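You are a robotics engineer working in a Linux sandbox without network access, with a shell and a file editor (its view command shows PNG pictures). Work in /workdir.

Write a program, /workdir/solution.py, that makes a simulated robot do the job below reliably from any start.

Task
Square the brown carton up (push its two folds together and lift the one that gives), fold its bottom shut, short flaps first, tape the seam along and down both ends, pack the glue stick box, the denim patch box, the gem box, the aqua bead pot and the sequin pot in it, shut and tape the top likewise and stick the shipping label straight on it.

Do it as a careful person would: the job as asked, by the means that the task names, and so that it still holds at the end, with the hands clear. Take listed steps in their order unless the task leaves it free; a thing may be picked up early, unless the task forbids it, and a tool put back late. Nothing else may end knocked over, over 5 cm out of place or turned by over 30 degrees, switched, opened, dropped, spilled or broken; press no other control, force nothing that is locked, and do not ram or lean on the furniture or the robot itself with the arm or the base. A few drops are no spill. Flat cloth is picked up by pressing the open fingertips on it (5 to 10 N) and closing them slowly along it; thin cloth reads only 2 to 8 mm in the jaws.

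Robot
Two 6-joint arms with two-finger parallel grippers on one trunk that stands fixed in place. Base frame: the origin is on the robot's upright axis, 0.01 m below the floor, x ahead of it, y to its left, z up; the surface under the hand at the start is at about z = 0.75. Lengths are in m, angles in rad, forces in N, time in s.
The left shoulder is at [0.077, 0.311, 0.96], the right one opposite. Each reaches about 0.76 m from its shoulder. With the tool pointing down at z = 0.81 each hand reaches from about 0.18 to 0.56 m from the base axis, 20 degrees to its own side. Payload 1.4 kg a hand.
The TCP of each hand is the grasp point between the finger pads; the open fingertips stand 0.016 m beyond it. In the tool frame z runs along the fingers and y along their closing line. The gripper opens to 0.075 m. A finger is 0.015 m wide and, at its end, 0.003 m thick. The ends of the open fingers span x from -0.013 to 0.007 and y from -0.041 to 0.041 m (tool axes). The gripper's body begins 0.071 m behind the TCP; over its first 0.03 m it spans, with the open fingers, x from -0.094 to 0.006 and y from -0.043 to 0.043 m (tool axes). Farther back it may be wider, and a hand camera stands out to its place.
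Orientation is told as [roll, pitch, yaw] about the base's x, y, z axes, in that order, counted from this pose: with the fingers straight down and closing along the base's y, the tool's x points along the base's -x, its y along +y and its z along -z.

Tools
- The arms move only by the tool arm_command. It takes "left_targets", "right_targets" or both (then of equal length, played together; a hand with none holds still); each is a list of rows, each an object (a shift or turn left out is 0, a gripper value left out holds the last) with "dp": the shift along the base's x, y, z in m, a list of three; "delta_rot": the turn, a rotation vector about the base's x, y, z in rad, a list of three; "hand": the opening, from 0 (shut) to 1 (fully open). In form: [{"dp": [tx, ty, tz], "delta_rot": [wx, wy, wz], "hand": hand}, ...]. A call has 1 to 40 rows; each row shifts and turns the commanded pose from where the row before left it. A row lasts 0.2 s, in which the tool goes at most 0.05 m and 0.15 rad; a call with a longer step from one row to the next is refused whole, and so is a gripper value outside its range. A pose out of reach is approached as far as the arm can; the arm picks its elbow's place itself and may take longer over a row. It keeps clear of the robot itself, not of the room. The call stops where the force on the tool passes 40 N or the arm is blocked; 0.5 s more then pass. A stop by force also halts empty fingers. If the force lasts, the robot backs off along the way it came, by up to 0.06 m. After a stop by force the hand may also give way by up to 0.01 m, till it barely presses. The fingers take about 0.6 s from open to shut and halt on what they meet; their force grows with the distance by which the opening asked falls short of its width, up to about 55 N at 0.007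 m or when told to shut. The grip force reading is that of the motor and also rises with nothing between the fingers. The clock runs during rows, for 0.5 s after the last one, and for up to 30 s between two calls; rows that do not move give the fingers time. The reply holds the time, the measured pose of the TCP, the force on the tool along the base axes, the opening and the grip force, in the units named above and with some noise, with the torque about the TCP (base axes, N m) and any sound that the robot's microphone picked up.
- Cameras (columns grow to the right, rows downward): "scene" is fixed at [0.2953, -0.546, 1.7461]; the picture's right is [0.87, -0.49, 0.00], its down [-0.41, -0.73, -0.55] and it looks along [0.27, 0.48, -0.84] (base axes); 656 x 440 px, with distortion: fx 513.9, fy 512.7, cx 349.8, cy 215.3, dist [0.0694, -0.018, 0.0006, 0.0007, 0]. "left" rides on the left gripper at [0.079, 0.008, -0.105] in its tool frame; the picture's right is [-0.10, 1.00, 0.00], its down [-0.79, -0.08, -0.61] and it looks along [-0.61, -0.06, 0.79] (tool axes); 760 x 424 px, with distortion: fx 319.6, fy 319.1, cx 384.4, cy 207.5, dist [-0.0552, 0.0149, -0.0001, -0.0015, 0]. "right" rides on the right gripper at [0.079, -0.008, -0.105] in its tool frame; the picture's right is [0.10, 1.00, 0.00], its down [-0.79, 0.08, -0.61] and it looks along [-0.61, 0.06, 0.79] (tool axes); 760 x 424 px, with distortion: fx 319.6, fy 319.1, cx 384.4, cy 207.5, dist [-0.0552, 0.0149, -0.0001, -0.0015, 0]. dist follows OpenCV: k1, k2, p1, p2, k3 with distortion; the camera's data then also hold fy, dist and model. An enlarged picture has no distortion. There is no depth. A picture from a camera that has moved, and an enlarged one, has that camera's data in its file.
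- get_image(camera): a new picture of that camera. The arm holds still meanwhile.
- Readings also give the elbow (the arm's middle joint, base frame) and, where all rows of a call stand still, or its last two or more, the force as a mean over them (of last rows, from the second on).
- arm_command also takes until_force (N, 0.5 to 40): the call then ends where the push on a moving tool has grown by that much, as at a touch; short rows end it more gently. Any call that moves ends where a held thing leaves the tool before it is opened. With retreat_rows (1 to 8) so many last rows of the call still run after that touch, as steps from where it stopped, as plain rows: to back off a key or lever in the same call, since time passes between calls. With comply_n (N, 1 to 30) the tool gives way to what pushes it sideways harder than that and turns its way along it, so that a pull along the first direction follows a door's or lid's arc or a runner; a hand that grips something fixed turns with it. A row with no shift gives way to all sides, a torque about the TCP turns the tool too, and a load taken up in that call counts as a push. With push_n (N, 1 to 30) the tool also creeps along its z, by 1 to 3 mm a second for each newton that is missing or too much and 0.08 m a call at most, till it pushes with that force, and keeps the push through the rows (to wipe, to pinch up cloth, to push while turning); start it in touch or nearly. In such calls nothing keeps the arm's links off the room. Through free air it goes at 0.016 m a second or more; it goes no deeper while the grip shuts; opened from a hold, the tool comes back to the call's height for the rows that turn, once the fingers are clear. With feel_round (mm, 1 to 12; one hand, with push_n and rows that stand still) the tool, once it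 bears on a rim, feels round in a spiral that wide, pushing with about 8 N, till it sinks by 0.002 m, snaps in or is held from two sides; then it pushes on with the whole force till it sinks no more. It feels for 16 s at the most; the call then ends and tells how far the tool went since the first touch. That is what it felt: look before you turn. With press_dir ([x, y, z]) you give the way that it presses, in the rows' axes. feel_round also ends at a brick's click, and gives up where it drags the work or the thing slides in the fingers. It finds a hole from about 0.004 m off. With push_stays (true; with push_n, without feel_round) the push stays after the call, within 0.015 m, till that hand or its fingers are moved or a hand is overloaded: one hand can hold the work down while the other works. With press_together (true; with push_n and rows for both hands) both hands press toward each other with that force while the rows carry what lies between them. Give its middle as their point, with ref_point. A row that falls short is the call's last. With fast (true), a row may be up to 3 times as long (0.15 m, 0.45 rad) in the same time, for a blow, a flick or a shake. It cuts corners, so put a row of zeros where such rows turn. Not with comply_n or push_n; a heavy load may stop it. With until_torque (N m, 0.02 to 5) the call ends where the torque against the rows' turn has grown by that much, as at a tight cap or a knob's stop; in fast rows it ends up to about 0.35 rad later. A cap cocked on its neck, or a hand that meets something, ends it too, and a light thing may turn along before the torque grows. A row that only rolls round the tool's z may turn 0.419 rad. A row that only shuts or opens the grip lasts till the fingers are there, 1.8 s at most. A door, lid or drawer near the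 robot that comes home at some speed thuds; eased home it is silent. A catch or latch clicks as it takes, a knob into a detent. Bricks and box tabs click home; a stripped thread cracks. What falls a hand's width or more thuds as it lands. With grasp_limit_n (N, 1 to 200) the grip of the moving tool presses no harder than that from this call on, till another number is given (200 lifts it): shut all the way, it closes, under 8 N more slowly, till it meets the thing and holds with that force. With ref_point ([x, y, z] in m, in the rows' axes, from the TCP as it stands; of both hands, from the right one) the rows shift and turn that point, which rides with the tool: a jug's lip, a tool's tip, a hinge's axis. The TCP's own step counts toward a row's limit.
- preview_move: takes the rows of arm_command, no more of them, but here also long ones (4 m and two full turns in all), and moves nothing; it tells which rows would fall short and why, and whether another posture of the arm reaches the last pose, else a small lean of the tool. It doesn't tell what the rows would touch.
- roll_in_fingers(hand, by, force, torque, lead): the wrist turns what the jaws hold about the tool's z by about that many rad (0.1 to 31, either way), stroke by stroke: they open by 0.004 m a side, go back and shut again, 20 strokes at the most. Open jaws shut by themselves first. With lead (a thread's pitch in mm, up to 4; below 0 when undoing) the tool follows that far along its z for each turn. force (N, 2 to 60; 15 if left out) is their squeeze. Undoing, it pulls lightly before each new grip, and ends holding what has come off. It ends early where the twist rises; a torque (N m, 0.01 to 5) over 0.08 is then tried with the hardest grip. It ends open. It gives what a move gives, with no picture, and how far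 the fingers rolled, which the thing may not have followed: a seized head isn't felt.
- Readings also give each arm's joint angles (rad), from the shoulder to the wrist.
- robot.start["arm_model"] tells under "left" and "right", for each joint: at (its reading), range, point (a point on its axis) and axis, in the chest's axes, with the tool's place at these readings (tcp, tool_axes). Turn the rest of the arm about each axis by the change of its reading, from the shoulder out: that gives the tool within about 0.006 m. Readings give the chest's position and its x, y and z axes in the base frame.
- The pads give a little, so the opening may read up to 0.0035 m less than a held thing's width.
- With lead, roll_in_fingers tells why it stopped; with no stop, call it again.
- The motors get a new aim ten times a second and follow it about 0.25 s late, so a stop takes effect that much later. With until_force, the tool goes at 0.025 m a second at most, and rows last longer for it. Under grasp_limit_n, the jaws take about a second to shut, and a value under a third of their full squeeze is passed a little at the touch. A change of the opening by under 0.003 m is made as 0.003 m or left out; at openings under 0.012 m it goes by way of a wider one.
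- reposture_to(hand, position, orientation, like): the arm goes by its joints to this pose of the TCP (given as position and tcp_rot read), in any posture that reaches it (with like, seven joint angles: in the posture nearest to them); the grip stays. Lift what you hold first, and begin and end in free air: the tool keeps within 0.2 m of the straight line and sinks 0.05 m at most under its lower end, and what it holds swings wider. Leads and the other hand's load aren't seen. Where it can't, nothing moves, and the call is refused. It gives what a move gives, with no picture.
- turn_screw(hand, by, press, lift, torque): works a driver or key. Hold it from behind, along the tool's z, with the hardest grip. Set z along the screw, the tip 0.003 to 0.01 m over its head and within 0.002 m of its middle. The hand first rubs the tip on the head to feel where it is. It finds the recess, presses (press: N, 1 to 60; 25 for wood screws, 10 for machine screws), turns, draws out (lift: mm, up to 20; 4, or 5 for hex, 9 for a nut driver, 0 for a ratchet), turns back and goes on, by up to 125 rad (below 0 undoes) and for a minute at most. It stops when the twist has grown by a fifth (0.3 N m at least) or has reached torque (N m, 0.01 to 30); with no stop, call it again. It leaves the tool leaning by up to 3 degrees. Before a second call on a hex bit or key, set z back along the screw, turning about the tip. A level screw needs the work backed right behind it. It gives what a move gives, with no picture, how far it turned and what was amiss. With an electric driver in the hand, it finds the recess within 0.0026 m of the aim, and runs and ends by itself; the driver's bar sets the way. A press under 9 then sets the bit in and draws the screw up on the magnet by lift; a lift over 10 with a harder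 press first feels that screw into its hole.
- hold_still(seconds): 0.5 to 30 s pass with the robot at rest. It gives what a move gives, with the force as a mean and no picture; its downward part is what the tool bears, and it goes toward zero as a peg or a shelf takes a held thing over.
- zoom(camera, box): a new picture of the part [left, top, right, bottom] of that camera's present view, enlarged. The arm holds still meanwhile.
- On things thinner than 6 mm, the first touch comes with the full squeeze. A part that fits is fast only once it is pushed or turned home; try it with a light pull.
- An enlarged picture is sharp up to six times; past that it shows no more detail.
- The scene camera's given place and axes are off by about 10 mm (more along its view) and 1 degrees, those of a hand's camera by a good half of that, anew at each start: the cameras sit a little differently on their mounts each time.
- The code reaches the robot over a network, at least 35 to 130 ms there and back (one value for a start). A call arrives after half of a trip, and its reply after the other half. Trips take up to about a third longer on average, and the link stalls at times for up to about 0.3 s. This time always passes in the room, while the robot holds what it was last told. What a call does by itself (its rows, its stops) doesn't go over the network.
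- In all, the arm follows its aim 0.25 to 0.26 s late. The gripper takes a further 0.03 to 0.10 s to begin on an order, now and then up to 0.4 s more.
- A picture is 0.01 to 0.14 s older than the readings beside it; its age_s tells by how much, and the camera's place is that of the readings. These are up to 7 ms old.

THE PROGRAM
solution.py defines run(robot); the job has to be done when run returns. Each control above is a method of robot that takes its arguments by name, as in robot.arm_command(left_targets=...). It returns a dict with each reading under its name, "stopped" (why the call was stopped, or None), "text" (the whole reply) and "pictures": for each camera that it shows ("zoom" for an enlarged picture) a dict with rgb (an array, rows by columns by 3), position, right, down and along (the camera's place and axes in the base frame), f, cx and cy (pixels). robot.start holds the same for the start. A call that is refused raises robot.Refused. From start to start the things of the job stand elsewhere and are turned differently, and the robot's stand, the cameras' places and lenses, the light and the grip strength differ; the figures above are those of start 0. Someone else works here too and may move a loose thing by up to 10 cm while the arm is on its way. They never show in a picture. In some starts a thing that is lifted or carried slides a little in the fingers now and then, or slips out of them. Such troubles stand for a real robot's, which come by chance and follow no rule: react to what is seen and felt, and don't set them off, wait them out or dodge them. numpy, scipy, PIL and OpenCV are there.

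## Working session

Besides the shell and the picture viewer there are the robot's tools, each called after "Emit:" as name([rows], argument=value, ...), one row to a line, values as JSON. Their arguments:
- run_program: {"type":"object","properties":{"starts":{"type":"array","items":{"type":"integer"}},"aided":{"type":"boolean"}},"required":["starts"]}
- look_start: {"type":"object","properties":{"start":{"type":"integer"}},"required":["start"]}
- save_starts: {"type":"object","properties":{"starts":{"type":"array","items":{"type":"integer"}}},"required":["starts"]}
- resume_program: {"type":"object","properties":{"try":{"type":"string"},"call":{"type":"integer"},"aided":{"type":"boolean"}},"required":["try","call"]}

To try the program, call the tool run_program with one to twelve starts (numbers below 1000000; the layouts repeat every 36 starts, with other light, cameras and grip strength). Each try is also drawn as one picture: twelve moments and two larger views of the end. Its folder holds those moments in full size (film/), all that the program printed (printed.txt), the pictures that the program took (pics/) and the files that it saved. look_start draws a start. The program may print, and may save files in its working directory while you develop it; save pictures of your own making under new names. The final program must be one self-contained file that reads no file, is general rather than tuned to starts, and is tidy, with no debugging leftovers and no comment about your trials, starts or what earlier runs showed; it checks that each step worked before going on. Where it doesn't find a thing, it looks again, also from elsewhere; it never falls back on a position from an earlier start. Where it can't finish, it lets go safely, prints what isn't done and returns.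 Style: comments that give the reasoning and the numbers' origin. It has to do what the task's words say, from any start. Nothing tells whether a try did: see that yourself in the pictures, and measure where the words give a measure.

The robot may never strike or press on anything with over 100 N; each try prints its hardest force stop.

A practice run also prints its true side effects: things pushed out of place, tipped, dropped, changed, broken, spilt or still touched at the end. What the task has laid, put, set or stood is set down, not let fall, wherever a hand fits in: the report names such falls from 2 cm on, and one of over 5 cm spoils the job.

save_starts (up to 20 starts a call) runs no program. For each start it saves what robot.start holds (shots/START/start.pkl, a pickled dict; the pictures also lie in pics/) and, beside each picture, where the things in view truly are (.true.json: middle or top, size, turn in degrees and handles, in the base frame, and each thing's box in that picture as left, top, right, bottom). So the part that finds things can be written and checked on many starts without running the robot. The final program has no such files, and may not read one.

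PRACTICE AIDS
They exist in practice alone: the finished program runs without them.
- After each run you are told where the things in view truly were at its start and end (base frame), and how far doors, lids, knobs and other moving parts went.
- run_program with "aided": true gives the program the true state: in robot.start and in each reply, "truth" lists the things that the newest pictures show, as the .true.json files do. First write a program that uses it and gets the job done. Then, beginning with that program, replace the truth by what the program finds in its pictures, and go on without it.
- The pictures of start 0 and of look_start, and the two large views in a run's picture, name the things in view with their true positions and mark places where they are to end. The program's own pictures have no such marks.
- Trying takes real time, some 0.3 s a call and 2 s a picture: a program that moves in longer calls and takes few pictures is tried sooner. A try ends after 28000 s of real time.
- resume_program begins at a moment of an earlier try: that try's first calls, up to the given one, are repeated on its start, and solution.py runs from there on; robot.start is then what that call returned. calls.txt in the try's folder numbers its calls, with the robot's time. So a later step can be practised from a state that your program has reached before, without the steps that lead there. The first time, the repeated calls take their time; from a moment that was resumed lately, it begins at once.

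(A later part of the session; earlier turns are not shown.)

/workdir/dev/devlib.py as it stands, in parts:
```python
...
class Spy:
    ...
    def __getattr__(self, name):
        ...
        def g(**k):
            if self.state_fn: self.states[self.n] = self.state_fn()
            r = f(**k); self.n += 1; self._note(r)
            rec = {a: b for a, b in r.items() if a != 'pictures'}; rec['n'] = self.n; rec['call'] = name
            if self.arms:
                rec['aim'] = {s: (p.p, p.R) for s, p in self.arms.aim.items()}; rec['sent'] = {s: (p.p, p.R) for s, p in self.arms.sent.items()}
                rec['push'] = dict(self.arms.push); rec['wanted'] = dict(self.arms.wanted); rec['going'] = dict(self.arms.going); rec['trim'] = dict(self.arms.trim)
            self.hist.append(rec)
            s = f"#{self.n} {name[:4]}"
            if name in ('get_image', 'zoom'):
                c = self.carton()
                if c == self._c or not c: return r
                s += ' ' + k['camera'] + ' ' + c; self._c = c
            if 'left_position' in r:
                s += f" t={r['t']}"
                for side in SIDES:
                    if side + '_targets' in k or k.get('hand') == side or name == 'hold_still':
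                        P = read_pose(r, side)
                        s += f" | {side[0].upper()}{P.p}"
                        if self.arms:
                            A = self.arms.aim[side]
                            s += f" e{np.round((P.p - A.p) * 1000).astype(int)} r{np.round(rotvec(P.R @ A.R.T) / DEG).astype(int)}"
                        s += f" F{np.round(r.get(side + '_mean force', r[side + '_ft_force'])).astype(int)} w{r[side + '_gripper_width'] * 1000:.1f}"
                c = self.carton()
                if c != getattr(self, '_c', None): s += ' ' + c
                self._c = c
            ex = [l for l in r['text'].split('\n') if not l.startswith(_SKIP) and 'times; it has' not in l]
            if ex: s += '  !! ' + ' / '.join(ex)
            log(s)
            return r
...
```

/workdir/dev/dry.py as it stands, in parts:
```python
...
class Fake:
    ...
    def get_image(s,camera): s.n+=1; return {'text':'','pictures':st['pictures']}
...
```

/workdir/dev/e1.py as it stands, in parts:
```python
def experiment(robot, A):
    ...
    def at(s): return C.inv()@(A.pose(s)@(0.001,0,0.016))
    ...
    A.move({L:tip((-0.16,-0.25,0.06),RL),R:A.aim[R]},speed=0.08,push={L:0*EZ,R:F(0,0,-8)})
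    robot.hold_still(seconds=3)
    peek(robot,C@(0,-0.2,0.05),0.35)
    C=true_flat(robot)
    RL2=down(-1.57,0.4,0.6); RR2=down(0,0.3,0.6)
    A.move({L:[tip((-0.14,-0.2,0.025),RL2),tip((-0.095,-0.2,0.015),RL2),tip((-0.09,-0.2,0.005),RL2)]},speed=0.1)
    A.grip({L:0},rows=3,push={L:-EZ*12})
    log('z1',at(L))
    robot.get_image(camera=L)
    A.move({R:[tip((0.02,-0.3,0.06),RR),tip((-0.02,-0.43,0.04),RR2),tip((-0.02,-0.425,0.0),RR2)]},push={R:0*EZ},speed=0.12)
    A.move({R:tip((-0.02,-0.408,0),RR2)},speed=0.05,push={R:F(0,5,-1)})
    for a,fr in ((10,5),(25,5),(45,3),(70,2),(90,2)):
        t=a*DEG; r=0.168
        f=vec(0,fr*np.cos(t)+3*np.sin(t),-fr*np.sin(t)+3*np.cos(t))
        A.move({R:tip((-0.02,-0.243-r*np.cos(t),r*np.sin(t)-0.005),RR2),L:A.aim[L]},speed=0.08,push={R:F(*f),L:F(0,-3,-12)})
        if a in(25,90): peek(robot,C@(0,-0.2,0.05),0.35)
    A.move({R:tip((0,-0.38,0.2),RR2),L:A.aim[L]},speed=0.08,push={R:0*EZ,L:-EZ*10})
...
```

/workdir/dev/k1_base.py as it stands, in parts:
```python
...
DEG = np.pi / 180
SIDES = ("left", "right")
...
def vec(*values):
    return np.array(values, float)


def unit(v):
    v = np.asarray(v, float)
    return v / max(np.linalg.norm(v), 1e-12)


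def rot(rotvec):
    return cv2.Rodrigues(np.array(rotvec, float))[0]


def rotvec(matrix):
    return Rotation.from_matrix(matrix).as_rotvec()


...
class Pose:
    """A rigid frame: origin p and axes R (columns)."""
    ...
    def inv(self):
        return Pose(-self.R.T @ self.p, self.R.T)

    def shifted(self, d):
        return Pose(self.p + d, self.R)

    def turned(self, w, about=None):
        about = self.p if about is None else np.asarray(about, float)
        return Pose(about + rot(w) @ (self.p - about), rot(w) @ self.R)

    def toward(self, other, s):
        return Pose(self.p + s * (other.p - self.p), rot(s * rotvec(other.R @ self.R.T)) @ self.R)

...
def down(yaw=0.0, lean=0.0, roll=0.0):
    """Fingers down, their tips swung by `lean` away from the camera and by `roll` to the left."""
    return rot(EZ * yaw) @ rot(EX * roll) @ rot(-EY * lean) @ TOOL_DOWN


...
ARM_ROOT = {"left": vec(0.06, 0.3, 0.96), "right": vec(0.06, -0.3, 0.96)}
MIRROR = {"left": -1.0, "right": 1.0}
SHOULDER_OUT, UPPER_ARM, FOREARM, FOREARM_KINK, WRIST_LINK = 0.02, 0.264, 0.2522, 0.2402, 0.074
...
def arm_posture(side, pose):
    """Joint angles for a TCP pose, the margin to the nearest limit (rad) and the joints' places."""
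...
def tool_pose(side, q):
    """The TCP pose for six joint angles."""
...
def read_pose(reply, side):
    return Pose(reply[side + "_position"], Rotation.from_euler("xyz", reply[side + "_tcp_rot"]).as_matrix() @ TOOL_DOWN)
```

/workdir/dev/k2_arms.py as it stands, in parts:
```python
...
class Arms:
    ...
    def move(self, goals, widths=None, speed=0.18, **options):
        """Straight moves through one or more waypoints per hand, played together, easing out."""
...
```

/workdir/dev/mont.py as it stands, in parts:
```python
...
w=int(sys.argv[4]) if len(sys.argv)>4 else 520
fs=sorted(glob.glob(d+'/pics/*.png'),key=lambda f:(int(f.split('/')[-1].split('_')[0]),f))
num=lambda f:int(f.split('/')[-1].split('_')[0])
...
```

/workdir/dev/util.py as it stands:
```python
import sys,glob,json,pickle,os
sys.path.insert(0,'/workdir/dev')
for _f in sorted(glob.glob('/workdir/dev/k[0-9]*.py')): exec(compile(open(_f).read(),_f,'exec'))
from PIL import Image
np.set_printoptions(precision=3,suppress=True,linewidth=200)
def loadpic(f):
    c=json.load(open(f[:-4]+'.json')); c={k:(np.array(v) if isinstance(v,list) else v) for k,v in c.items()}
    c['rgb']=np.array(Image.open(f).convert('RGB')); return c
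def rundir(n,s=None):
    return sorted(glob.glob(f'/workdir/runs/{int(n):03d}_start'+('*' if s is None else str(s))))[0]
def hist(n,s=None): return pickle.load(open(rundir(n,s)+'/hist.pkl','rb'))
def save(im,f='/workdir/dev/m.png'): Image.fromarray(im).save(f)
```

View /workdir/dev/m.png

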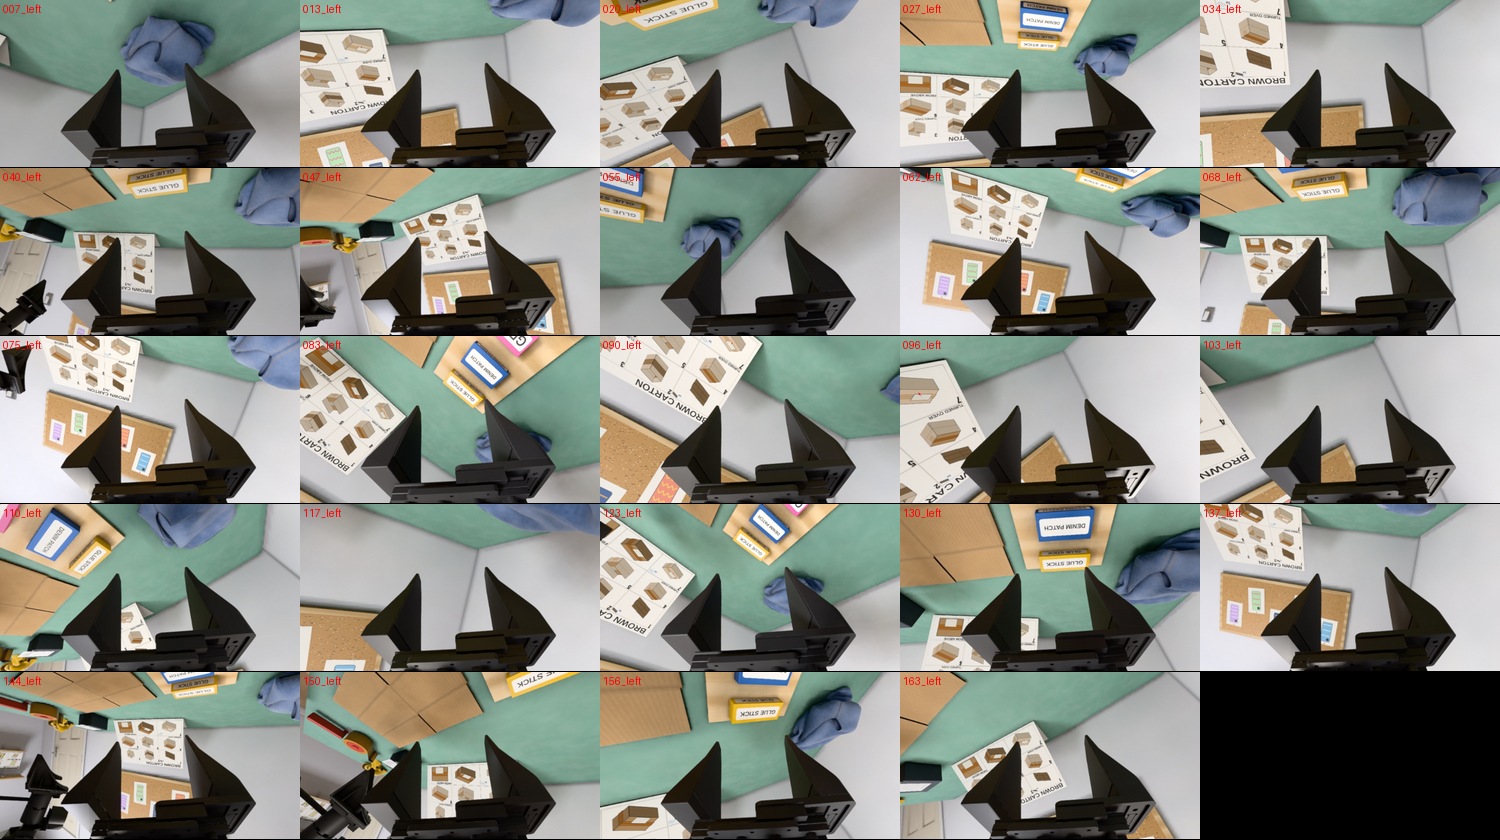

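```bash
cd /workdir && python3 -c "import cv2,scipy,numpy;print(cv2.__version__,scipy.__version__,numpy.__version__)"; cat > dev/sfm.py <<'EOF'
exec(open('/workdir/dev/util.py').read())
import scipy.sparse as sp, scipy.sparse.linalg as spl
from scipy.sparse.csgraph import connected_components
def campose(c):
    R=np.column_stack([c['right'],c['down'],c['along']]); u,_,v=np.linalg.svd(R); return Pose(c['position'],u@v)
def norm(c,px):
    K=np.array([[c['f'],0,c['cx']],[0,c.get('fy',c['f']),c['cy']],[0,0,1]])
    return cv2.undistortPoints(np.asarray(px,float).reshape(-1,1,2),K,np.array(c.get('dist',np.zeros(5)),float)).reshape(-1,2)
def load(n,s):
    d=rundir(n,s); H=hist(n,s); V=[]
    fs=[f for f in sorted(glob.glob(d+'/pics/*.png')) if not os.path.basename(f).startswith('000')]
    shots=[]; last=None
    for h in H:
        if 'left_position' in h: last=h
        if h['call'] in('get_image','zoom'): shots.append(last)
    assert len(shots)==len(fs),(len(shots),len(fs))
    for f,h in zip(fs,shots):
        side=f.split('_')[-1][:-4]
        if side not in SIDES: continue
        c=loadpic(f); c['side']=side; c['h']=h; c['P']=campose(c); c['T']=read_pose(h,side); c['q']=arm_posture(side,c['T'])[0]; c['file']=f
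        V.append(c)
    return V
def tracks(V):
    sift=cv2.SIFT_create(1500,contrastThreshold=0.02)
    for side in SIDES:
        W=[c for c in V if c['side']==side]
        if not W: continue
        m=np.percentile(np.array([c['rgb'].max(2) for c in W]),70,axis=0)<95
        m=cv2.dilate(m.astype(np.uint8),np.ones((21,21)))==0
        for c in W:
            k,d=sift.detectAndCompute(cv2.cvtColor(c['rgb'],cv2.COLOR_RGB2GRAY),m.astype(np.uint8))
            c['px']=np.array([p.pt for p in k]).reshape(-1,2); c['d']=np.sqrt(d/d.sum(1,keepdims=True)) if len(k) else None
            c['n']=norm(c,c['px']) if len(k) else np.zeros((0,2))
    off=np.r_[0,np.cumsum([len(c['px']) for c in V])]; E=[]
    for i,a in enumerate(V):
        for j,b in enumerate(V[:i]):
            if len(a['px'])<10 or len(b['px'])<10: continue
            S=a['d']@b['d'].T; o=np.argsort(-S,1)[:,:2]; r=np.arange(len(S))
            d1,d2=np.sqrt(np.maximum(2-2*S[r,o[:,0]],0)),np.sqrt(np.maximum(2-2*S[r,o[:,1]],0))
            ok=(d1<0.8*d2)&(S.argmax(0)[o[:,0]]==r); ia,ib=r[ok],o[ok,0]
            ra=np.c_[a['n'][ia],np.ones(len(ia))]@a['P'].R.T; rb=np.c_[b['n'][ib],np.ones(len(ia))]@b['P'].R.T
            nn=np.cross(ra,rb); gap=np.abs(nn@(a['P'].p-b['P'].p))/np.linalg.norm(nn,axis=1)
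            ia,ib=ia[gap<0.06],ib[gap<0.06]
            if len(ia)<14: continue
            _,m=cv2.findEssentialMat(a['n'][ia],b['n'][ib],np.eye(3),cv2.RANSAC,0.999,1/320)
            if m is None or m.sum()<12: continue
            m=m.ravel()>0; E.append(np.c_[off[i]+ia[m],off[j]+ib[m]])
    E=np.vstack(E); N=off[-1]
    _,lab=connected_components(sp.coo_matrix((np.ones(len(E)),E.T),(N,N)),directed=False)
    cam=np.repeat(np.arange(len(V)),np.diff(off)); xy=np.vstack([c['n'] for c in V])
    cnt=np.bincount(lab); uq=np.bincount(np.unique(lab*1000+cam)//1000,minlength=len(cnt))
    k=((cnt>=3)&(uq==cnt))[lab]
    return cam[k],np.unique(lab[k],return_inverse=True)[1],xy[k]
def skew(v):
    S=np.zeros(v.shape[:-1]+(3,3)); S[...,0,1],S[...,0,2],S[...,1,2]=-v[...,2],v[...,1],-v[...,0]; return S-np.swapaxes(S,-1,-2)
def ba(V,cam,pt,xy):
    P=[c['P'] for c in V]; n=len(V); m=pt.max()+1
    R=np.array([p.R for p in P]); C=np.array([p.p for p in P])
    r=np.einsum('nij,nj->ni',R[cam],np.c_[xy,np.ones(len(xy))]); r/=np.linalg.norm(r,axis=1)[:,None]
    M=np.eye(3)-r[:,:,None]*r[:,None]*0.995; A=np.zeros((m,3,3)); b=np.zeros((m,3))
    np.add.at(A,pt,M); np.add.at(b,pt,np.einsum('nij,nj->ni',M,C[cam]+.5*r)); X=np.linalg.solve(A,b[...,None])[...,0]
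    for it,sc in enumerate([20,20,10,10,5,5,3,2,2,1,1,1,.7,.7,.7,.7]):
        d=X[pt]-C[cam]; l=np.einsum('nji,nj->ni',R[cam],d); z=np.maximum(l[:,2],.05)
        e=(l[:,:2]/z[:,None]-xy)*320; w=1/(1+(e**2).sum(1)/sc**2)*(l[:,2]>.05)
        Jp=np.zeros((len(z),2,3)); Jp[:,0,0]=Jp[:,1,1]=320/z; Jp[:,:,2]=-320*l[:,:2]/z[:,None]**2
        JX=Jp@np.swapaxes(R[cam],1,2); J=np.concatenate([-JX,JX@skew(d),JX],2)*np.sqrt(w)[:,None,None]
        cols=np.c_[6*cam[:,None]+np.arange(6),6*n+3*pt[:,None]+np.arange(3)]
        Js=sp.csr_matrix((J.ravel(),(np.repeat(np.arange(2*len(z)),9),np.repeat(cols,2,0).ravel())),(2*len(z),6*n+3*m))
        pw=np.r_[np.tile([1/.03**2]*3+[1/.2**2]*3,n),np.full(3*m,30.)]
        pe=np.r_[np.array([np.r_[C[i]-P[i].p,rotvec(R[i]@P[i].R.T)] for i in range(n)]).ravel(),np.zeros(3*m)]
        Hh=(Js.T@Js+sp.diags(pw)).tocsc(); dx=-spl.spsolve(Hh,Js.T@(e*np.sqrt(w)[:,None]).ravel()+pw*pe)
        for i in range(n): C[i]+=dx[6*i:6*i+3]; R[i]=rot(dx[6*i+3:6*i+6])@R[i]
        X+=dx[6*n:].reshape(-1,3)
    ok=np.linalg.norm(e,axis=1)<1.5
    print('obs',len(e),'inl',ok.mean().round(2),'rms',np.sqrt((e[ok]**2).mean()).round(2))
    for i,c in enumerate(V): c['Q']=Pose(C[i],R[i]); c['cnt']=int((ok&(cam==i)).sum())
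    return X,ok
if __name__=='__main__':
    n,s=sys.argv[1:3]; V=load(n,s); cam,pt,xy=tracks(V); X,ok=ba(V,cam,pt,xy)
    for side in SIDES:
        for c in V:
            if c['side']==side and c['cnt']>60:
                Tt=c['Q']@c['P'].inv()@c['T']
                print(side[0],'%4d'%c['cnt'],'q',np.round(c['q'],1),'cam',np.round((c['Q'].p-c['P'].p)*1000),'tcp',np.round((Tt.p-c['T'].p)*1000),'rot(base)',np.round(rotvec(c['Q'].R@c['P'].R.T)/DEG,1),'rot(tool)',np.round(rotvec(c['T'].R.T@Tt.R)/DEG,1))
    pickle.dump(([{k:(c[k].p,c[k].R) if isinstance(c[k],Pose) else c[k] for k in('side','P','Q','T','q','cnt','file')} for c in V],cam[ok],pt[ok],xy[ok],X),open(f'/tmp/sfm{n}_{s}.pkl','wb'))
EOF
time python3 dev/sfm.py 7 10 | cut -c1-170
```

```text
4.12.0 1.16.1 2.3.5
obs 7199 inl 0.84 rms 0.34
l  152 q [ 0.2  0.2  2.3 -0.3  2.   0.2] cam [-2. -0.  5.] tcp [-2. -0.  4.] rot(base) [-1.6  0.1 -0.3] rot(tool) [ 1.1  0.4 -1.1]
l  115 q [ 0.2  0.1  2.5 -0.5  2.1 -0.1] cam [ 0. -1.  3.] tcp [ 0. -4.  2.] rot(base) [-2.2  0.4 -1.7] rot(tool) [ 2.7  0.2 -0.9]
l  132 q [ 0.4 -0.2  2.2  0.7  1.9  0.5] cam [3. 2. 3.] tcp [3. 0. 3.] rot(base) [-1.7 -0.6  0.1] rot(tool) [ 1.5 -0.3 -1. ]
l  138 q [0.2 0.6 1.1 0.6 1.8 0.2] cam [-3. -3.  5.] tcp [-3. -2.  6.] rot(base) [-1.5 -0.3  0.3] rot(tool) [ 0.7 -0.  -1.4]
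l  163 q [-0.   0.1  2.1  0.3  1.2 -0.2] cam [0. 0. 5.] tcp [1. 1. 6.] rot(base) [-1.1  0.4  0.8] rot(tool) [ 0.5 -0.2 -1.3]
l  140 q [ 0.3 -0.3  2.5 -0.   1.4 -0.3] cam [-1.  1.  3.] tcp [-2.  1.  5.] rot(base) [-1.2  0.  -0.2] rot(tool) [ 0.7 -0.7 -0.8]
l  234 q [ 0.8 -0.5  2.6  0.1  2.2  0.7] cam [-0.  5.  4.] tcp [-0.  4.  4.] rot(base) [-1.5  0.  -0.2] rot(tool) [ 1.   0.2 -1.2]
l  135 q [-0.1  0.   2.1  0.4  1.3 -0.3] cam [ 2. -2.  5.] tcp [ 2. -2.  7.] rot(base) [-0.8 -0.3  0.4] rot(tool) [ 0.4 -0.5 -0.7]
l  239 q [-0.2 -0.3  2.6 -0.3  1.1  0.1] cam [-3.  1.  6.] tcp [-2.  1.  3.] rot(base) [-1.1  1.2 -0.3] rot(tool) [ 0.6  1.  -1.2]
l  228 q [-0.   0.2  1.7  1.   1.3  0.6] cam [4. 4. 4.] tcp [4. 4. 5.] rot(base) [-0.7 -0.3  0.7] rot(tool) [ 0.7 -0.1 -0.7]
l  169 q [0.1 0.9 0.6 1.  1.4 0.6] cam [-3.  0.  8.] tcp [-3.  1.  6.] rot(base) [-1.   0.5  0.7] rot(tool) [ 0.3  0.4 -1.3]
l   64 q [0.5 0.8 1.1 0.6 2.7 0.5] cam [ 1. -2. -1.] tcp [ 1. -2.  1.] rot(base) [-2.3 -1.8 -0.4] rot(tool) [ 1.4 -0.3 -2.6]
l  151 q [0.1 0.2 1.5 1.3 1.5 0.8] cam [2. 2. 3.] tcp [3. 2. 4.] rot(base) [-0.6 -0.6  0.6] rot(tool) [ 0.8 -0.2 -0.7]
l  111 q [0.2 0.4 1.6 1.  1.6 0.1] cam [ 3. -1.  2.] tcp [ 5. -2.  4.] rot(base) [-1.  -1.   0.7] rot(tool) [ 0.8 -1.1 -0.9]
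l  207 q [-0.5 -0.2  2.2  0.2  0.9 -0.2] cam [ 3. -1.  6.] tcp [3. 1. 7.] rot(base) [-1.2 -0.4  0.7] rot(tool) [ 0.1 -0.7 -1.3]
l  162 q [-0.1 -0.7  2.6  0.5  1.  -0.4] cam [2. 2. 4.] tcp [2. 2. 5.] rot(base) [-0.8  0.1  0.2] rot(tool) [ 0.4 -0.4 -0.7]
l   65 q [0.5 0.7 1.2 1.2 2.1 0.6] cam [ 5. -0. -1.] tcp [ 7. -1.  1.] rot(base) [-1.5 -2.   0.4] rot(tool) [ 1.4 -1.4 -1.5]
l   87 q [ 0.2  0.4  1.4  0.7  1.7 -0.4] cam [-7. -8.  3.] tcp [-5. -6.  5.] rot(base) [-1.1 -0.5  1.6] rot(tool) [-0.3 -0.3 -1.9]
r   98 q [0.2 0.6 1.2 0.6 2.2 0.7] cam [-9. -6.  1.] tcp [-9. -4. -2.] rot(base) [-2.8  3.5  0.9] rot(tool) [ 2.1  1.1 -3.9]
r  123 q [-0.1 -0.4  2.5  0.1  1.7 -0.3] cam [-2.  4.  1.] tcp [-3.  6. -3.] rot(base) [-2.2  1.6  1. ] rot(tool) [ 0.2  1.3 -2.6]
r  137 q [ 0.2 -0.3  2.5  0.2  1.5  0.6] cam [-2. -2. -7.] tcp [-2. -0. -8.] rot(base) [-3.2  1.1  1.3] rot(tool) [ 2.   0.8 -2.9]
r  202 q [ 0.4 -0.4  2.4  0.   2.2  0.6] cam [-4. -4. -5.] tcp [-3. -2. -6.] rot(base) [-4.   2.4 -0.1] rot(tool) [ 2.1  0.5 -4.2]
r  145 q [ 0.   0.5  1.2  0.6  1.5 -0.4] cam [-1. -2.  0.] tcp [-2. -0. -3.] rot(base) [-2.4  0.6  1.3] rot(tool) [ 0.5  1.  -2.6]
r  132 q [ 0.5 -0.4  2.5  0.4  1.6  0.7] cam [ 2. -3. -6.] tcp [ 1. -1. -8.] rot(base) [-3.5  0.4  2.1] rot(tool) [ 2.1  1.  -3.4]
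r  161 q [ 0.6 -0.3  2.4  0.5  1.9  0.4] cam [ 5. -4. -2.] tcp [ 4. -2. -4.] rot(base) [-3.7  0.6  1.5] rot(tool) [ 1.9  0.9 -3.4]
r  191 q [-0.2 -0.4  2.4  0.1  1.6  0.4] cam [-7.  2. -6.] tcp [-6.  4. -8.] rot(base) [-2.2  2.4  0.8] rot(tool) [ 1.4  1.2 -2.8]
r   89 q [-0.6  0.3  1.6  1.4  1.  -1. ] cam [ 4.  8. -9.] tcp [ 4. 10. -6.] rot(base) [-0.  -1.8  1.5] rot(tool) [-0.1 -0.9 -2.2]
r  184 q [ 0.6  0.4  2.1 -0.3  2.3  0.6] cam [-4. -9. -3.] tcp [-2. -6. -6.] rot(base) [-4.5  2.8  0.4] rot(tool) [ 2.   1.1 -4.8]
r   84 q [-0.1  0.6  1.3  0.3  1.3 -0.4] cam [-2.  1. -1.] tcp [-2.  3. -3.] rot(base) [-2.4  0.3  0.8] rot(tool) [ 0.3  0.8 -2.3]
r   82 q [-0.3  0.   2.1  0.7  1.3  0. ] cam [-3.  3. -4.] tcp [-4.  6. -5.] rot(base) [-1.   0.6  2.1] rot(tool) [ 0.6  0.8 -2.2]
r  157 q [-0.7 -0.2  2.   1.1  0.8 -1.1] cam [ 4.  9. -6.] tcp [ 4. 10. -4.] rot(base) [-0.8 -1.5  0.4] rot(tool) [ 0.5 -0.8 -1.4]
r   64 q [-0.5  0.4  1.6  1.1  1.2 -0.4] cam [-2.  5. -6.] tcp [-2.  8. -5.] rot(base) [-0.4 -0.6  1.9] rot(tool) [-0.1 -0.  -2.1]
r  179 q [ 0.7 -0.4  2.6  0.   2.1  0.1] cam [ 3. -3.  0.] tcp [ 2. -2. -5.] rot(base) [-4.7  1.2  0.6] rot(tool) [ 1.7  1.7 -4.3]
r  129 q [-0.1 -0.2  2.4  0.   1.9 -0.2] cam [-3.  3.  2.] tcp [-3.  5. -3.] rot(base) [-2.1  2.5  1.1] rot(tool) [ 0.4  1.3 -3.1]
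r  145 q [0.5 0.8 1.2 0.6 2.5 0.8] cam [-5. -8.  3.] tcp [-4. -7.  0.] rot(base) [-3.6  3.5  0.5] rot(tool) [ 2.1  0.7 -4.5]
r  133 q [ 0.1  0.3  2.2 -0.2  1.7 -0.3] cam [1. 2. 3.] tcp [-0.  4. -2.] rot(base) [-2.7  1.1  1.2] rot(tool) [ 0.2  1.1 -2.9]
r  156 q [ 0.4  0.   1.7  0.8  1.7 -0.1] cam [ 4. -1. -0.] tcp [ 2. -0. -4.] rot(base) [-2.9  0.4  1.9] rot(tool) [ 0.9  1.2 -3.2]
r   88 q [ 0.4 -0.1  1.9  1.1  1.5  0.3] cam [ 2.  1. -3.] tcp [ 1.  0. -5.] rot(base) [-2.4 -0.   1.7] rot(tool) [ 1.9  0.6 -2.2]
r   95 q [0.2 0.2 1.8 0.7 1.2 0.1] cam [ 3. -1. -6.] tcp [ 2. -1. -7.] rot(base) [-2.1 -0.6  1.5] rot(tool) [ 1.4  0.6 -2.2]
r  162 q [ 0.3 -0.6  2.5  0.2  1.7  0.3] cam [-2. -3. -6.] tcp [ -2.  -2. -10.] rot(base) [-4.3  1.3  0. ] rot(tool) [ 2.4  1.4 -3.6]
r  224 q [ 0.1  0.   2.6 -0.5  1.8  0.3] cam [-5. -0. -4.] tcp [-4.  2. -7.] rot(base) [-3.1  2.6  0.3] rot(tool) [ 1.7  1.6 -3.3]
real	1m1.327s
user	1m13.386s
sys	0m1.775s
```

```bash
cd /workdir && (python3 dev/sfm.py 7 35 | head -1); cat > dev/fiterr.py <<'EOF'
exec(open('/workdir/dev/util.py').read())
def grav(q):
    p=np.array([q[1], q[1] + q[2] - FOREARM_KINK, q[1] + q[2] + q[3]]); s=np.sin(p)
    return s,np.cos(p[2])*np.cos(q[4])
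for name in sys.argv[1:]:
    V=[c for c in pickle.load(open(f'/tmp/sfm{name}.pkl','rb'))[0] if c['cnt']>80]
    for c in V:
        for k in 'PQT': c[k]=Pose(*c[k])
    def model(x,c,mode):
        y=x[7:].reshape(2,-1)[SIDES.index(c['side'])]
        q=c['q']+y[:6]*('j' in mode); s,sw=grav(c['q'])
        if 'g' in mode: q=q+vec(0,y[12]*s[0]+y[13]*s[1]+y[14]*s[2],y[15]*s[1]+y[16]*s[2],y[17]*s[2],y[18]*sw,0)
        P=tool_pose(c['side'],q)@c['T'].inv()@c['P']@Pose(y[6:9],rot(y[9:12]))
        if 'b' in mode: P=P.turned(y[19:22],ARM_ROOT[c['side']]).shifted(y[22:25])
        return P
    for mode in ('','j','jg','jb','jgb'):
        def f(x):
            r=[]
            for c in V:
                P=model(x,c,mode); Q=Pose(x[:3],rot(x[3:6]))@Pose((c['Q'].p-[.4,0,.9])*(1+x[6]),c['Q'].R); Q=Q.shifted(vec(.4,0,.9))
                r.append(np.r_[(P.p-Q.p)/.001,rotvec(P.R@Q.R.T)/.002])
            return np.r_[np.ravel(r),x/.05]
        o=least_squares(f,np.zeros(7+50)); r=o.fun[:6*len(V)].reshape(-1,6)
        print(name,mode,len(V),'pos mm',r[:,:3].std(0).round(1),'rot deg',(r[:,3:].std(0)*.002/DEG).round(2))
        if mode in('j','jg'):
            for y in o.x[7:].reshape(2,-1): print('   dq',(y[:6]/DEG).round(1),'mount',(y[6:9]*1000).round(1),(y[9:12]/DEG).round(1),'g',(y[12:19]/DEG).round(1))
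EOF
python3 dev/fiterr.py 7_10 7_35
```

```text
obs 8302 inl 0.86 rms 0.35
7_10  38 pos mm [1.7 1.9 2.2] rot deg [0.78 0.48 0.46]
7_10 j 38 pos mm [1.1 1.3 0.7] rot deg [0.28 0.39 0.41]
   dq [ 0.7 -0.1  0.2 -0.2 -0.4 -3.5] mount [-11.3   6.7  -0.5] [ 0.4  3.  -4.1] g [-0. -0.  0.  0.  0. -0. -0.]
   dq [-0.9  0.3  0.2  1.7 -0.6 -1.6] mount [-7.5  1.8  2. ] [-0.2  0.2 -2.2] g [0. 0. 0. 0. 0. 0. 0.]
7_10 jg 38 pos mm [1.  1.1 0.7] rot deg [0.23 0.19 0.37]
   dq [ 0.8  1.5  1.8 -0.7 -0.7 -2.7] mount [-9.4  5.2  1. ] [ 0.3  2.9 -3.4] g [ 0.5 -1.7  0.1 -1.5 -0.3  1.5 -1.6]
   dq [-0.9  1.1  0.7  1.3 -0.6 -2.3] mount [-5.9  0.6  2.6] [-0.3 -0.3 -1.5] g [ 0.2 -0.5 -0.2 -0.4 -0.3  1.3 -0.7]
7_10 jb 38 pos mm [1.1 1.3 0.7] rot deg [0.26 0.4  0.4 ]
7_10 jgb 38 pos mm [1.  1.1 0.7] rot deg [0.22 0.19 0.36]
7_35  42 pos mm [4.  3.8 4.7] rot deg [0.9  1.26 0.94]
7_35 j 42 pos mm [1.7 1.5 1.3] rot deg [0.42 0.58 0.52]
   dq [-0.7 -0.1 -0.3  4.   1.7 -7.5] mount [-15.2   1.3 -11.9] [-0.9  4.  -7.2] g [-0.  0. -0. -0. -0. -0. -0.]
   dq [-0.1 -0.5  0.9  0.9 -4.1  0.3] mount [2.1 1.2 3.1] [-0.4  0.5 -0.6] g [0. 0. 0. 0. 0. 0. 0.]
7_35 jg 42 pos mm [1.4 1.5 1.3] rot deg [0.36 0.38 0.47]
   dq [-0.4  1.2  1.1  3.4  1.2 -6.8] mount [-13.3  -2.7 -10.2] [-0.9  4.2 -6.3] g [ 0.6 -0.8 -0.7 -2.2  0.3  2.5 -1.5]
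   dq [-0.2  1.1  0.2  0.  -4.  -0.8] mount [4.6 1.1 3.4] [-0.4 -0.1  0.4] g [-0.2 -1.2  0.1  1.3 -0.4  1.2 -0.8]
7_35 jb 42 pos mm [1.7 1.5 1.4] rot deg [0.4  0.59 0.51]
7_35 jgb 42 pos mm [1.4 1.4 1.2] rot deg [0.35 0.38 0.47]
```

```bash
cd /workdir && cat > dev/e2.py <<'EOF'
def experiment(robot, A):
    rng=np.random.default_rng(1)
    table=robot.truth['glue stick box']['foot_top_z'][0]-0.008
    cam=vec(0.079,0,-0.105); look=vec(-0.61,0,0.79)
    def fine(side,P):
        q,m,J=arm_posture(side,P); s=-MIRROR[side]
        pts=np.array([P.p,P@cam,J[2],J[3]])
        return m>0.1 and pts[:,2].min()>table+0.14 and (pts[:,1]*s).min()>0.075 and pts[:,0].max()<0.6 and all(p[0]>0.24 or p[2]>1.0 for p in pts) and pts[:,0].min()>0.15
    for i in range(36):
        G={}
        for side in SIDES:
            for k in range(100000):
                P=Pose((rng.uniform(0.28,0.6),-MIRROR[side]*rng.uniform(0.08,0.45),table+rng.uniform(0.14,0.3)),down(rng.uniform(-2,2),rng.uniform(-0.3,1.0),rng.uniform(-1.2,1.2)))
                d=P.R@look; t=unit(vec(0.68,0,table+0.05)-P@cam)
                if d@t>0.87 and fine(side,P) and all(fine(side,A.aim[side].toward(P,s)) for s in np.linspace(0.3 if i==0 else 0.1,1,8)): break
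            else: P=A.aim[side]
            G[side]=P
        A.move(G,speed=0.22)
        robot.get_image(camera='left');robot.get_image(camera='right')
EOF
time dev/B e2.py 28
cat > /tmp/f2.py <<'EOF'
exec(open('/workdir/dev/util.py').read())
for name in ('7_35',):
    V=[c for c in pickle.load(open(f'/tmp/sfm{name}.pkl','rb'))[0] if c['cnt']>100]
    for side in SIDES:
      for c in sorted(V,key=lambda c:c['q'][4]):
        if c['side']!=side: continue
        for k in 'PQT': c[k]=Pose(*c[k])
        Tt=c['Q']@c['P'].inv()@c['T']
        print(side[0],np.round(c['q'],1),'tcp',np.round((Tt.p-c['T'].p)*1000),'tool',np.round(rotvec(c['T'].R.T@Tt.R)/DEG,1),'dq',np.round((arm_posture(side,Tt)[0]-c['q'])/DEG,1))
EOF
python3 /tmp/f2.py
```

```text
dry calls 108 worst margin (np.float64(0.095), 58, 'right', array([ 0.406, -0.387,  0.952]))
l [-0.5 -0.2  2.2  0.2  0.9 -0.2] tcp [  2.  -4. -14.] tool [ 0.6  1.1 -3.4] dq [ 0.6  2.1  1.1 -2.   0.1  3. ]
l [-0.1 -0.7  2.6  0.4  1.  -0.4] tcp [ -0.   5. -11.] tool [ 1.6  1.2 -2. ] dq [-2.7  3.9  0.3 -0.5 -2.7 -1.9]
l [-0.2 -0.2  2.7 -0.4  1.1  0.1] tcp [  1.  -3. -16.] tool [ 0.8  1.8 -2.4] dq [ 0.   4.   0.4 -2.5 -1.   1.5]
l [-0.   0.1  2.1  0.3  1.2 -0.3] tcp [-3.  2. -4.] tool [ 1.5  2.  -1.7] dq [-1.   1.8 -1.7  2.8 -1.5 -0.2]
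l [-0.   0.2  1.7  1.   1.3  0.6] tcp [-2. -1.  6.] tool [-0.7  1.2 -0.2] dq [ 0.2  0.7 -2.4  3.  -0.1 -0.1]
l [-0.1  0.   2.1  0.4  1.3 -0.3] tcp [-3. -2. -3.] tool [ 1.4  1.7 -0.7] dq [-0.2  1.1 -1.1  2.2 -1.   0. ]
l [0.1 0.9 0.5 1.  1.4 0.6] tcp [-14.   1.  -4.] tool [-1.6  1.6 -1.4] dq [ 0.2 -3.7  6.9 -0.8  0.6  1.2]
l [ 0.3 -0.3  2.5 -0.   1.4 -0.3] tcp [  1.   9. -12.] tool [ 1.4  1.3 -0.6] dq [-2.8  1.9  0.3 -0.1 -3.  -1.5]
l [0.1 0.2 1.5 1.3 1.5 0.7] tcp [-3. -3.  6.] tool [-0.9  0.1  0.6] dq [ 0.9  0.4 -1.9  2.2  0.7  0.3]
l [0.2 0.4 1.7 0.9 1.6 0.1] tcp [3. 2. 9.] tool [ 0.6  0.2 -0.1] dq [-0.7  0.1 -2.2  2.2 -0.8 -0.6]
l [ 0.3  0.3  1.5  0.7  1.7 -0.4] tcp [-6.  3.  1.] tool [1.  1.5 0.1] dq [-0.4  0.  -1.   2.7 -0.6 -0.2]
l [0.2 0.6 1.1 0.6 1.8 0.2] tcp [-8. -4. -5.] tool [ 0.2  1.7 -0. ] dq [ 0.4 -0.5  1.   1.3 -0.2  0.7]
l [ 0.4 -0.2  2.2  0.7  1.9  0.5] tcp [-3.  2. -1.] tool [0.1 0.8 1.1] dq [-0.4 -0.2  0.2  0.6 -0.7 -1.3]
l [ 0.2  0.2  2.3 -0.3  2.   0.1] tcp [ -4.  -2. -12.] tool [0.7 2.2 0.5] dq [ 0.   1.2 -0.1  1.1 -1.   0.4]
l [ 0.2  0.1  2.5 -0.5  2.1 -0.1] tcp [ -2.  -5. -16.] tool [3.6 2.5 1.2] dq [-0.7  2.  -0.6  1.5 -4.  -0.2]
l [ 0.8 -0.5  2.7  0.1  2.1  0.7] tcp [  2.   9. -13.] tool [-0.6 -0.1  1.5] dq [-1.6  0.7  2.8 -3.8 -0.7 -2.5]
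r [-0.7 -0.2  2.   1.1  0.8 -1. ] tcp [ 1. 10.  8.] tool [-0.2 -4.   0.8] dq [-0.2 -2.8  1.9 -1.8 -3.5  2.7]
r [-0.6  0.3  1.6  1.4  1.  -1. ] tcp [3. 9. 9.] tool [-1.2 -4.5  0.7] dq [-0.6 -2.2  1.7 -1.  -4.3  1.1]
r [0.2 0.2 1.8 0.7 1.2 0.1] tcp [-0.  1.  6.] tool [-1.8 -0.8  0.4] dq [-0.6 -0.7  0.1 -0.2 -2.   0.2]
r [-0.1  0.6  1.3  0.3  1.3 -0.4] tcp [-4.  1.  7.] tool [-2.  -1.2 -0. ] dq [-0.7 -1.1  0.6  0.3 -2.9 -0.3]
r [-0.3  0.   2.1  0.7  1.3  0.1] tcp [3. 8. 5.] tool [-3.1 -0.8  1. ] dq [-0.1 -0.9  0.4 -0.5 -3.1  1.2]
r [ 0.4 -0.1  1.9  1.1  1.5  0.3] tcp [-2.  5.  0.] tool [-1.6  0.2  1.1] dq [ 0.1 -0.2  0.4 -0.5 -1.6  1.2]
r [ 0.   0.5  1.2  0.6  1.5 -0.4] tcp [-2. -1.  5.] tool [-1.8 -1.5  0.1] dq [-0.9 -1.1  1.  -0.4 -2.9 -0.5]
r [ 0.2 -0.3  2.5  0.2  1.5  0.6] tcp [-0.  4.  1.] tool [-1.6  1.  -0.4] dq [-0.4  0.4 -0.2 -0.2 -2.2 -0.7]
r [ 0.5 -0.4  2.5  0.4  1.6  0.7] tcp [-2.  3. -2.] tool [-1.5  1.9 -1.3] dq [-0.7  1.  -0.2 -0.2 -2.8 -1.8]
r [-0.2 -0.4  2.4  0.1  1.6  0.4] tcp [1. 8. 3.] tool [-2.3  0.6  0.1] dq [ 0.2 -0.4  0.  -0.  -2.1  0.2]
r [-0.1 -0.4  2.5  0.1  1.7 -0.3] tcp [ 0.  9. -3.] tool [-2.5 -0.6  0.5] dq [ 0.3 -0.1  0.4 -0.1 -2.4  0.7]
r [ 0.3 -0.6  2.5  0.2  1.7  0.3] tcp [-3.  3. -6.] tool [-1.   1.4 -1.3] dq [ 0.2  0.3  0.5  0.3 -1.2 -1.1]
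r [ 0.1  0.3  2.2 -0.2  1.7 -0.3] tcp [0. 5. 1.] tool [-2.8 -0.9  0. ] dq [-0.6 -0.3 -0.   0.3 -3.4 -0.3]
r [ 0.4  0.1  1.7  0.8  1.7 -0.1] tcp [-4.  4. -3.] tool [-2.1  0.1 -0. ] dq [-0.2 -0.2  0.4  0.1 -2.2 -0.1]
r [ 0.1  0.   2.6 -0.6  1.8  0.3] tcp [4. 4. 2.] tool [-2.1  0.7 -0.6] dq [-0.5  0.  -1.   0.9 -2.6 -0.8]
r [ 0.6 -0.3  2.4  0.5  1.9  0.4] tcp [ 2.  3. -4.] tool [-1.5  0.8 -0.3] dq [-0.7  1.  -0.  -1.  -2.2 -0.9]
r [-0.1 -0.2  2.4  0.   1.9 -0.2] tcp [ 3.  6. -1.] tool [-2.5 -0.5  0.2] dq [-0.2 -0.2  0.1 -0.1 -2.7 -0. ]
r [ 0.7 -0.4  2.6  0.   2.1  0.1] tcp [ -1.   0. -10.] tool [-1.6  1.8 -1.4] dq [-1.   1.6  0.2 -0.3 -2.5 -1.2]
r [ 0.4 -0.4  2.4  0.   2.2  0.6] tcp [ 4.  2. -1.] tool [-1.4  0.6 -1. ] dq [-0.8  0.6 -0.1 -1.1 -2.2 -1.7]
r [ 0.5  0.4  2.1 -0.4  2.3  0.6] tcp [ 9. -6.  0.] tool [-1.3  0.9 -1.5] dq [-1.9  0.4 -0.9 -0.5 -3.1 -2.9]
r [0.5 0.8 1.2 0.6 2.5 0.8] tcp [10. -9. -3.] tool [-1.1  1.7 -0.9] dq [-2.   0.6 -1.1 -0.9 -2.9 -3. ]
real	0m1.108s
user	0m1.130s
sys	0m0.111s
```

Emit:
run_program(starts=[28,35], aided=true)

```text
start 28: the program ran to its end; ended at 126 s after 108 calls; force stops 0; side effects: none; picture: runs/019_start28/film.png
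truly, at the start (base frame, m): brown carton middle [0.493, 0.022, 0.75], turned -91.0 degrees; glue stick box middle [0.617, 0.331, 0.768], turned -80.0 degrees; brown carton inside top [0.449, 0.023, 0.836], turned -91.0 degrees; denim patch box middle [0.538, 0.317, 0.767], turned -80.0 degrees; gem box middle [0.458, 0.303, 0.769], turned -80.0 degrees; aqua bead pot middle [0.373, 0.334, 0.775], turned -80.0 degrees; sequin pot middle [0.389, 0.245, 0.775], turned -80.0 degrees; shipping label middle [0.673, -0.267, 0.823], turned -87.0 degrees; brown carton back bottom flap middle [0.396, -0.145, 0.76], turned to 0.0 degrees (shut 90.0, open 0.0); brown carton front bottom flap middle [0.4, 0.024, 0.75], turned to 0.0 degrees (shut 90.0, open 0.0); brown carton right bottom flap middle [0.399, -0.181, 0.753], turned to -0.0 degrees (shut 90.0, open 0.0); brown carton left bottom flap middle [0.404, 0.059, 0.757], turned to 0.0 degrees (shut 90.0, open 0.0); brown carton back wall middle [0.49, -0.147, 0.76], turned to 178.0 degrees (shut 90.0, open 0.0); brown carton right wall middle [0.489, -0.183, 0.753], turned to 2.0 degrees (shut 90.0, open 0.0); brown carton left wall middle [0.494, 0.057, 0.757], turned to 2.0 degrees (shut 90.0, open 0.0); brown carton back top flap middle [0.583, -0.15, 0.76], turned to 0.0 degrees (shut 90.0, open 0.0)
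truly, at the end (base frame, m): brown carton middle [0.493, 0.022, 0.75], turned -91.0 degrees; glue stick box middle [0.617, 0.331, 0.768], turned -80.0 degrees; brown carton inside top [0.449, 0.023, 0.836], turned -91.0 degrees; denim patch box middle [0.538, 0.317, 0.767], turned -80.0 degrees; gem box middle [0.458, 0.303, 0.769], turned -80.0 degrees; aqua bead pot middle [0.373, 0.334, 0.775], turned -80.0 degrees; sequin pot middle [0.389, 0.245, 0.775], turned -80.0 degrees; shipping label middle [0.673, -0.267, 0.823], turned -87.0 degrees; order board middle [0.499, 0.31, 0.752], turned -80.0 degrees; brown carton left bottom flap middle [0.404, 0.059, 0.757], turned to 0.0 degrees (shut 90.0, open 0.0); brown carton left wall middle [0.494, 0.057, 0.757], turned to 2.0 degrees (shut 90.0, open 0.0); brown carton front bottom flap middle [0.4, 0.024, 0.75], turned to 0.0 degrees (shut 90.0, open 0.0); red tape gun middle [0.451, -0.377, 0.777], turned 5.0 degrees; brown carton left top flap middle [0.584, 0.056, 0.757], turned to 0.0 degrees (shut 90.0, open 0.0); brown carton front top flap middle [0.587, 0.02, 0.75], turned to 0.0 degrees (shut 90.0, open 0.0); brown carton right bottom flap middle [0.399, -0.181, 0.753], turned to -0.0 degrees (shut 90.0, open 0.0)
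truly, parts that move: brown carton back bottom flap turns from 90 (shut) to 0 (open) degrees: 0 at the start, 0 to 0 on the way, 0 at the end; brown carton front bottom flap turns from 90 (shut) to 0 (open) degrees: 0 at the start, 0 to 0 on the way, 0 at the end; brown carton right bottom flap turns from 90 (shut) to 0 (open) degrees: -0 at the start, -0 to -0 on the way, -0 at the end; brown carton left bottom flap turns from 90 (shut) to 0 (open) degrees: 0 at the start, 0 to 0 on the way, 0 at the end; brown carton back wall turns from 90 (shut) to 0 (open) degrees: 178 at the start, 178 to 178 on the way, 178 at the end; brown carton right wall turns from 90 (shut) to 0 (open) degrees: 2 at the start, 2 to 2 on the way, 2 at the end; brown carton left wall turns from 90 (shut) to 0 (open) degrees: 2 at the start, 2 to 2 on the way, 2 at the end; brown carton back top flap turns from 90 (shut) to 0 (open) degrees: 0 at the start, 0 to 0 on the way, 0 at the end

start 35: the program ran to its end; ended at 125 s after 108 calls; force stops 0; side effects: none; picture: runs/019_start35/film.png
truly, at the start (base frame, m): brown carton middle [0.388, -0.038, 0.749], turned -109.0 degrees; glue stick box middle [0.493, 0.216, 0.767], turned -91.0 degrees; brown carton inside top [0.346, -0.023, 0.836], turned -109.0 degrees; denim patch box middle [0.413, 0.218, 0.766], turned -91.0 degrees; gem box middle [0.331, 0.22, 0.768], turned -91.0 degrees; aqua bead pot middle [0.254, 0.267, 0.774], turned -91.0 degrees; sequin pot middle [0.252, 0.177, 0.774], turned -91.0 degrees; shipping label middle [0.566, -0.362, 0.822], turned -99.0 degrees; red tape gun middle [0.341, -0.428, 0.776], turned -4.0 degrees; order board middle [0.373, 0.219, 0.751], turned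 -91.0 degrees; brown carton left bottom flap middle [0.315, 0.025, 0.756], turned to 0.0 degrees (shut 90.0, open 0.0); brown carton right wall middle [0.32, -0.231, 0.752], turned to 2.0 degrees (shut 90.0, open 0.0); brown carton right top flap middle [0.405, -0.261, 0.752], turned to -0.0 degrees (shut 90.0, open 0.0); brown carton front bottom flap middle [0.3, -0.006, 0.749], turned to 0.0 degrees (shut 90.0, open 0.0); brown carton back wall middle [0.332, -0.198, 0.759], turned to 178.0 degrees (shut 90.0, open 0.0); brown carton right bottom flap middle [0.235, -0.201, 0.752], turned to -0.0 degrees (shut 90.0, open 0.0)
truly, at the end (base frame, m): brown carton middle [0.388, -0.038, 0.749], turned -109.0 degrees; glue stick box middle [0.493, 0.216, 0.767], turned -91.0 degrees; brown carton inside top [0.346, -0.023, 0.836], turned -109.0 degrees; denim patch box middle [0.413, 0.218, 0.766], turned -91.0 degrees; gem box middle [0.331, 0.22, 0.768], turned -91.0 degrees; aqua bead pot middle [0.254, 0.267, 0.774], turned -91.0 degrees; sequin pot middle [0.252, 0.177, 0.774], turned -91.0 degrees; shipping label middle [0.566, -0.362, 0.822], turned -99.0 degrees; order board middle [0.373, 0.219, 0.751], turned -91.0 degrees; brown carton left bottom flap middle [0.315, 0.025, 0.756], turned to 0.0 degrees (shut 90.0, open 0.0); red tape gun middle [0.341, -0.428, 0.776], turned -4.0 degrees; brown carton left wall middle [0.4, -0.004, 0.756], turned to 2.0 degrees (shut 90.0, open 0.0); brown carton front bottom flap middle [0.3, -0.006, 0.749], turned to 0.0 degrees (shut 90.0, open 0.0); brown carton left top flap middle [0.485, -0.034, 0.756], turned to 0.0 degrees (shut 90.0, open 0.0); brown carton back top flap middle [0.42, -0.229, 0.759], turned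 to 0.0 degrees (shut 90.0, open 0.0); brown carton back wall middle [0.332, -0.198, 0.759], turned to 178.0 degrees (shut 90.0, open 0.0)
truly, parts that move: brown carton left bottom flap turns from 90 (shut) to 0 (open) degrees: 0 at the start, 0 to 0 on the way, 0 at the end; brown carton right wall turns from 90 (shut) to 0 (open) degrees: 2 at the start, 2 to 2 on the way, 2 at the end; brown carton right top flap turns from 90 (shut) to 0 (open) degrees: -0 at the start, -0 to -0 on the way, -0 at the end; brown carton front bottom flap turns from 90 (shut) to 0 (open) degrees: 0 at the start, 0 to 0 on the way, 0 at the end; brown carton back wall turns from 90 (shut) to 0 (open) degrees: 178 at the start, 178 to 178 on the way, 178 at the end; brown carton right bottom flap turns from 90 (shut) to 0 (open) degrees: -0 at the start, -0 to -0 on the way, -0 at the end; brown carton back top flap turns from 90 (shut) to 0 (open) degrees: 0 at the start, 0 to 0 on the way, 0 at the end; brown carton front top flap turns from 90 (shut) to 0 (open) degrees: 0 at the start, 0 to 0 on the way, 0 at the end
```

```bash
cd /workdir && G='!!' W=400 dev/L left 6 250 | sed 's/.*!!//' | head; (python3 dev/sfm.py 19 28 | head -1) & (python3 dev/sfm.py 19 35 | head -1); wait; python3 dev/fiterr.py 19_28 19_35
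```

```text
runs/019_start28
runs/019_start35
obs 14052 inl 0.86 rms 0.33
obs 13703 inl 0.85 rms 0.34
19_28  67 pos mm [1.8 2.5 3.3] rot deg [0.89 0.7  0.56]
19_28 j 67 pos mm [0.7 0.8 0.9] rot deg [0.25 0.24 0.22]
   dq [ 1.5 -0.3  0.3 -2.5  1.3 -0.4] mount [ 5.6 -5.4  4.2] [-0.1 -2.3  2.8] g [ 0.  0. -0.  0.  0. -0. -0.]
   dq [-0.6  0.1  0.3 -0.3  1.4  0.5] mount [ 5.2 -2.4 -4. ] [ 0.2 -1.1  1.7] g [0. 0. 0. 0. 0. 0. 0.]
19_28 jg 67 pos mm [0.6 0.8 0.8] rot deg [0.2  0.19 0.21]
   dq [ 1.5 -0.8  1.1 -2.7  1.3 -0.3] mount [ 5.8 -5.8  4.2] [ 0.  -2.4  2.8] g [ 0.3  0.6  0.2 -0.8 -0.1  0.6 -0.5]
   dq [-0.6  1.7 -0.8 -0.6  1.2  0.2] mount [ 5.8 -3.1 -3.8] [ 0.4 -1.4  2. ] g [ 0.2 -1.3 -0.3  1.1  0.4  0.6 -0.5]
19_28 jb 67 pos mm [0.7 0.8 0.8] rot deg [0.24 0.24 0.22]
19_28 jgb 67 pos mm [0.7 0.9 0.7] rot deg [0.19 0.19 0.19]
19_35  67 pos mm [3.1 4.4 5.9] rot deg [1.17 0.96 0.82]
19_35 j 67 pos mm [1.  1.1 1. ] rot deg [0.28 0.34 0.3 ]
   dq [-0.7 -0.1  0.4  3.5  0.9 -0.1] mount [ -0.7  -2.  -12.9] [-0.5  0.4 -1. ] g [-0.  0.  0.  0.  0.  0.  0.]
   dq [-0.1 -0.3  0.8  0.9 -3.3 -0.5] mount [3.2 0.4 2.7] [-0.4  0.4  0.1] g [0. 0. 0. 0. 0. 0. 0.]
19_35 jg 67 pos mm [1.  1.2 1. ] rot deg [0.21 0.29 0.26]
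   dq [-0.7  1.   0.2  3.   0.8  0.9] mount [  1.6  -2.8 -13.2] [-0.3 -0.2 -0.2] g [ 0.3 -0.6 -0.2  0.1  0.4  0.9 -0.9]
   dq [-0.1  1.7  0.2  0.3 -3.6 -0.7] mount [ 3.8 -0.4  2.8] [-0.3  0.3  0.4] g [ 0.1 -1.5 -0.3  0.9  0.1  0.8 -0.7]
19_35 jb 67 pos mm [0.9 1.  0.9] rot deg [0.28 0.34 0.3 ]
19_35 jgb 67 pos mm [0.9 1.  0.8] rot deg [0.2  0.29 0.24]Exception ignored on flushing sys.stdout:
BrokenPipeError: [Errno 32] Broken pipe
Exception ignored on flushing sys.stdout:
BrokenPipeError: [Errno 32] Broken pipe
```

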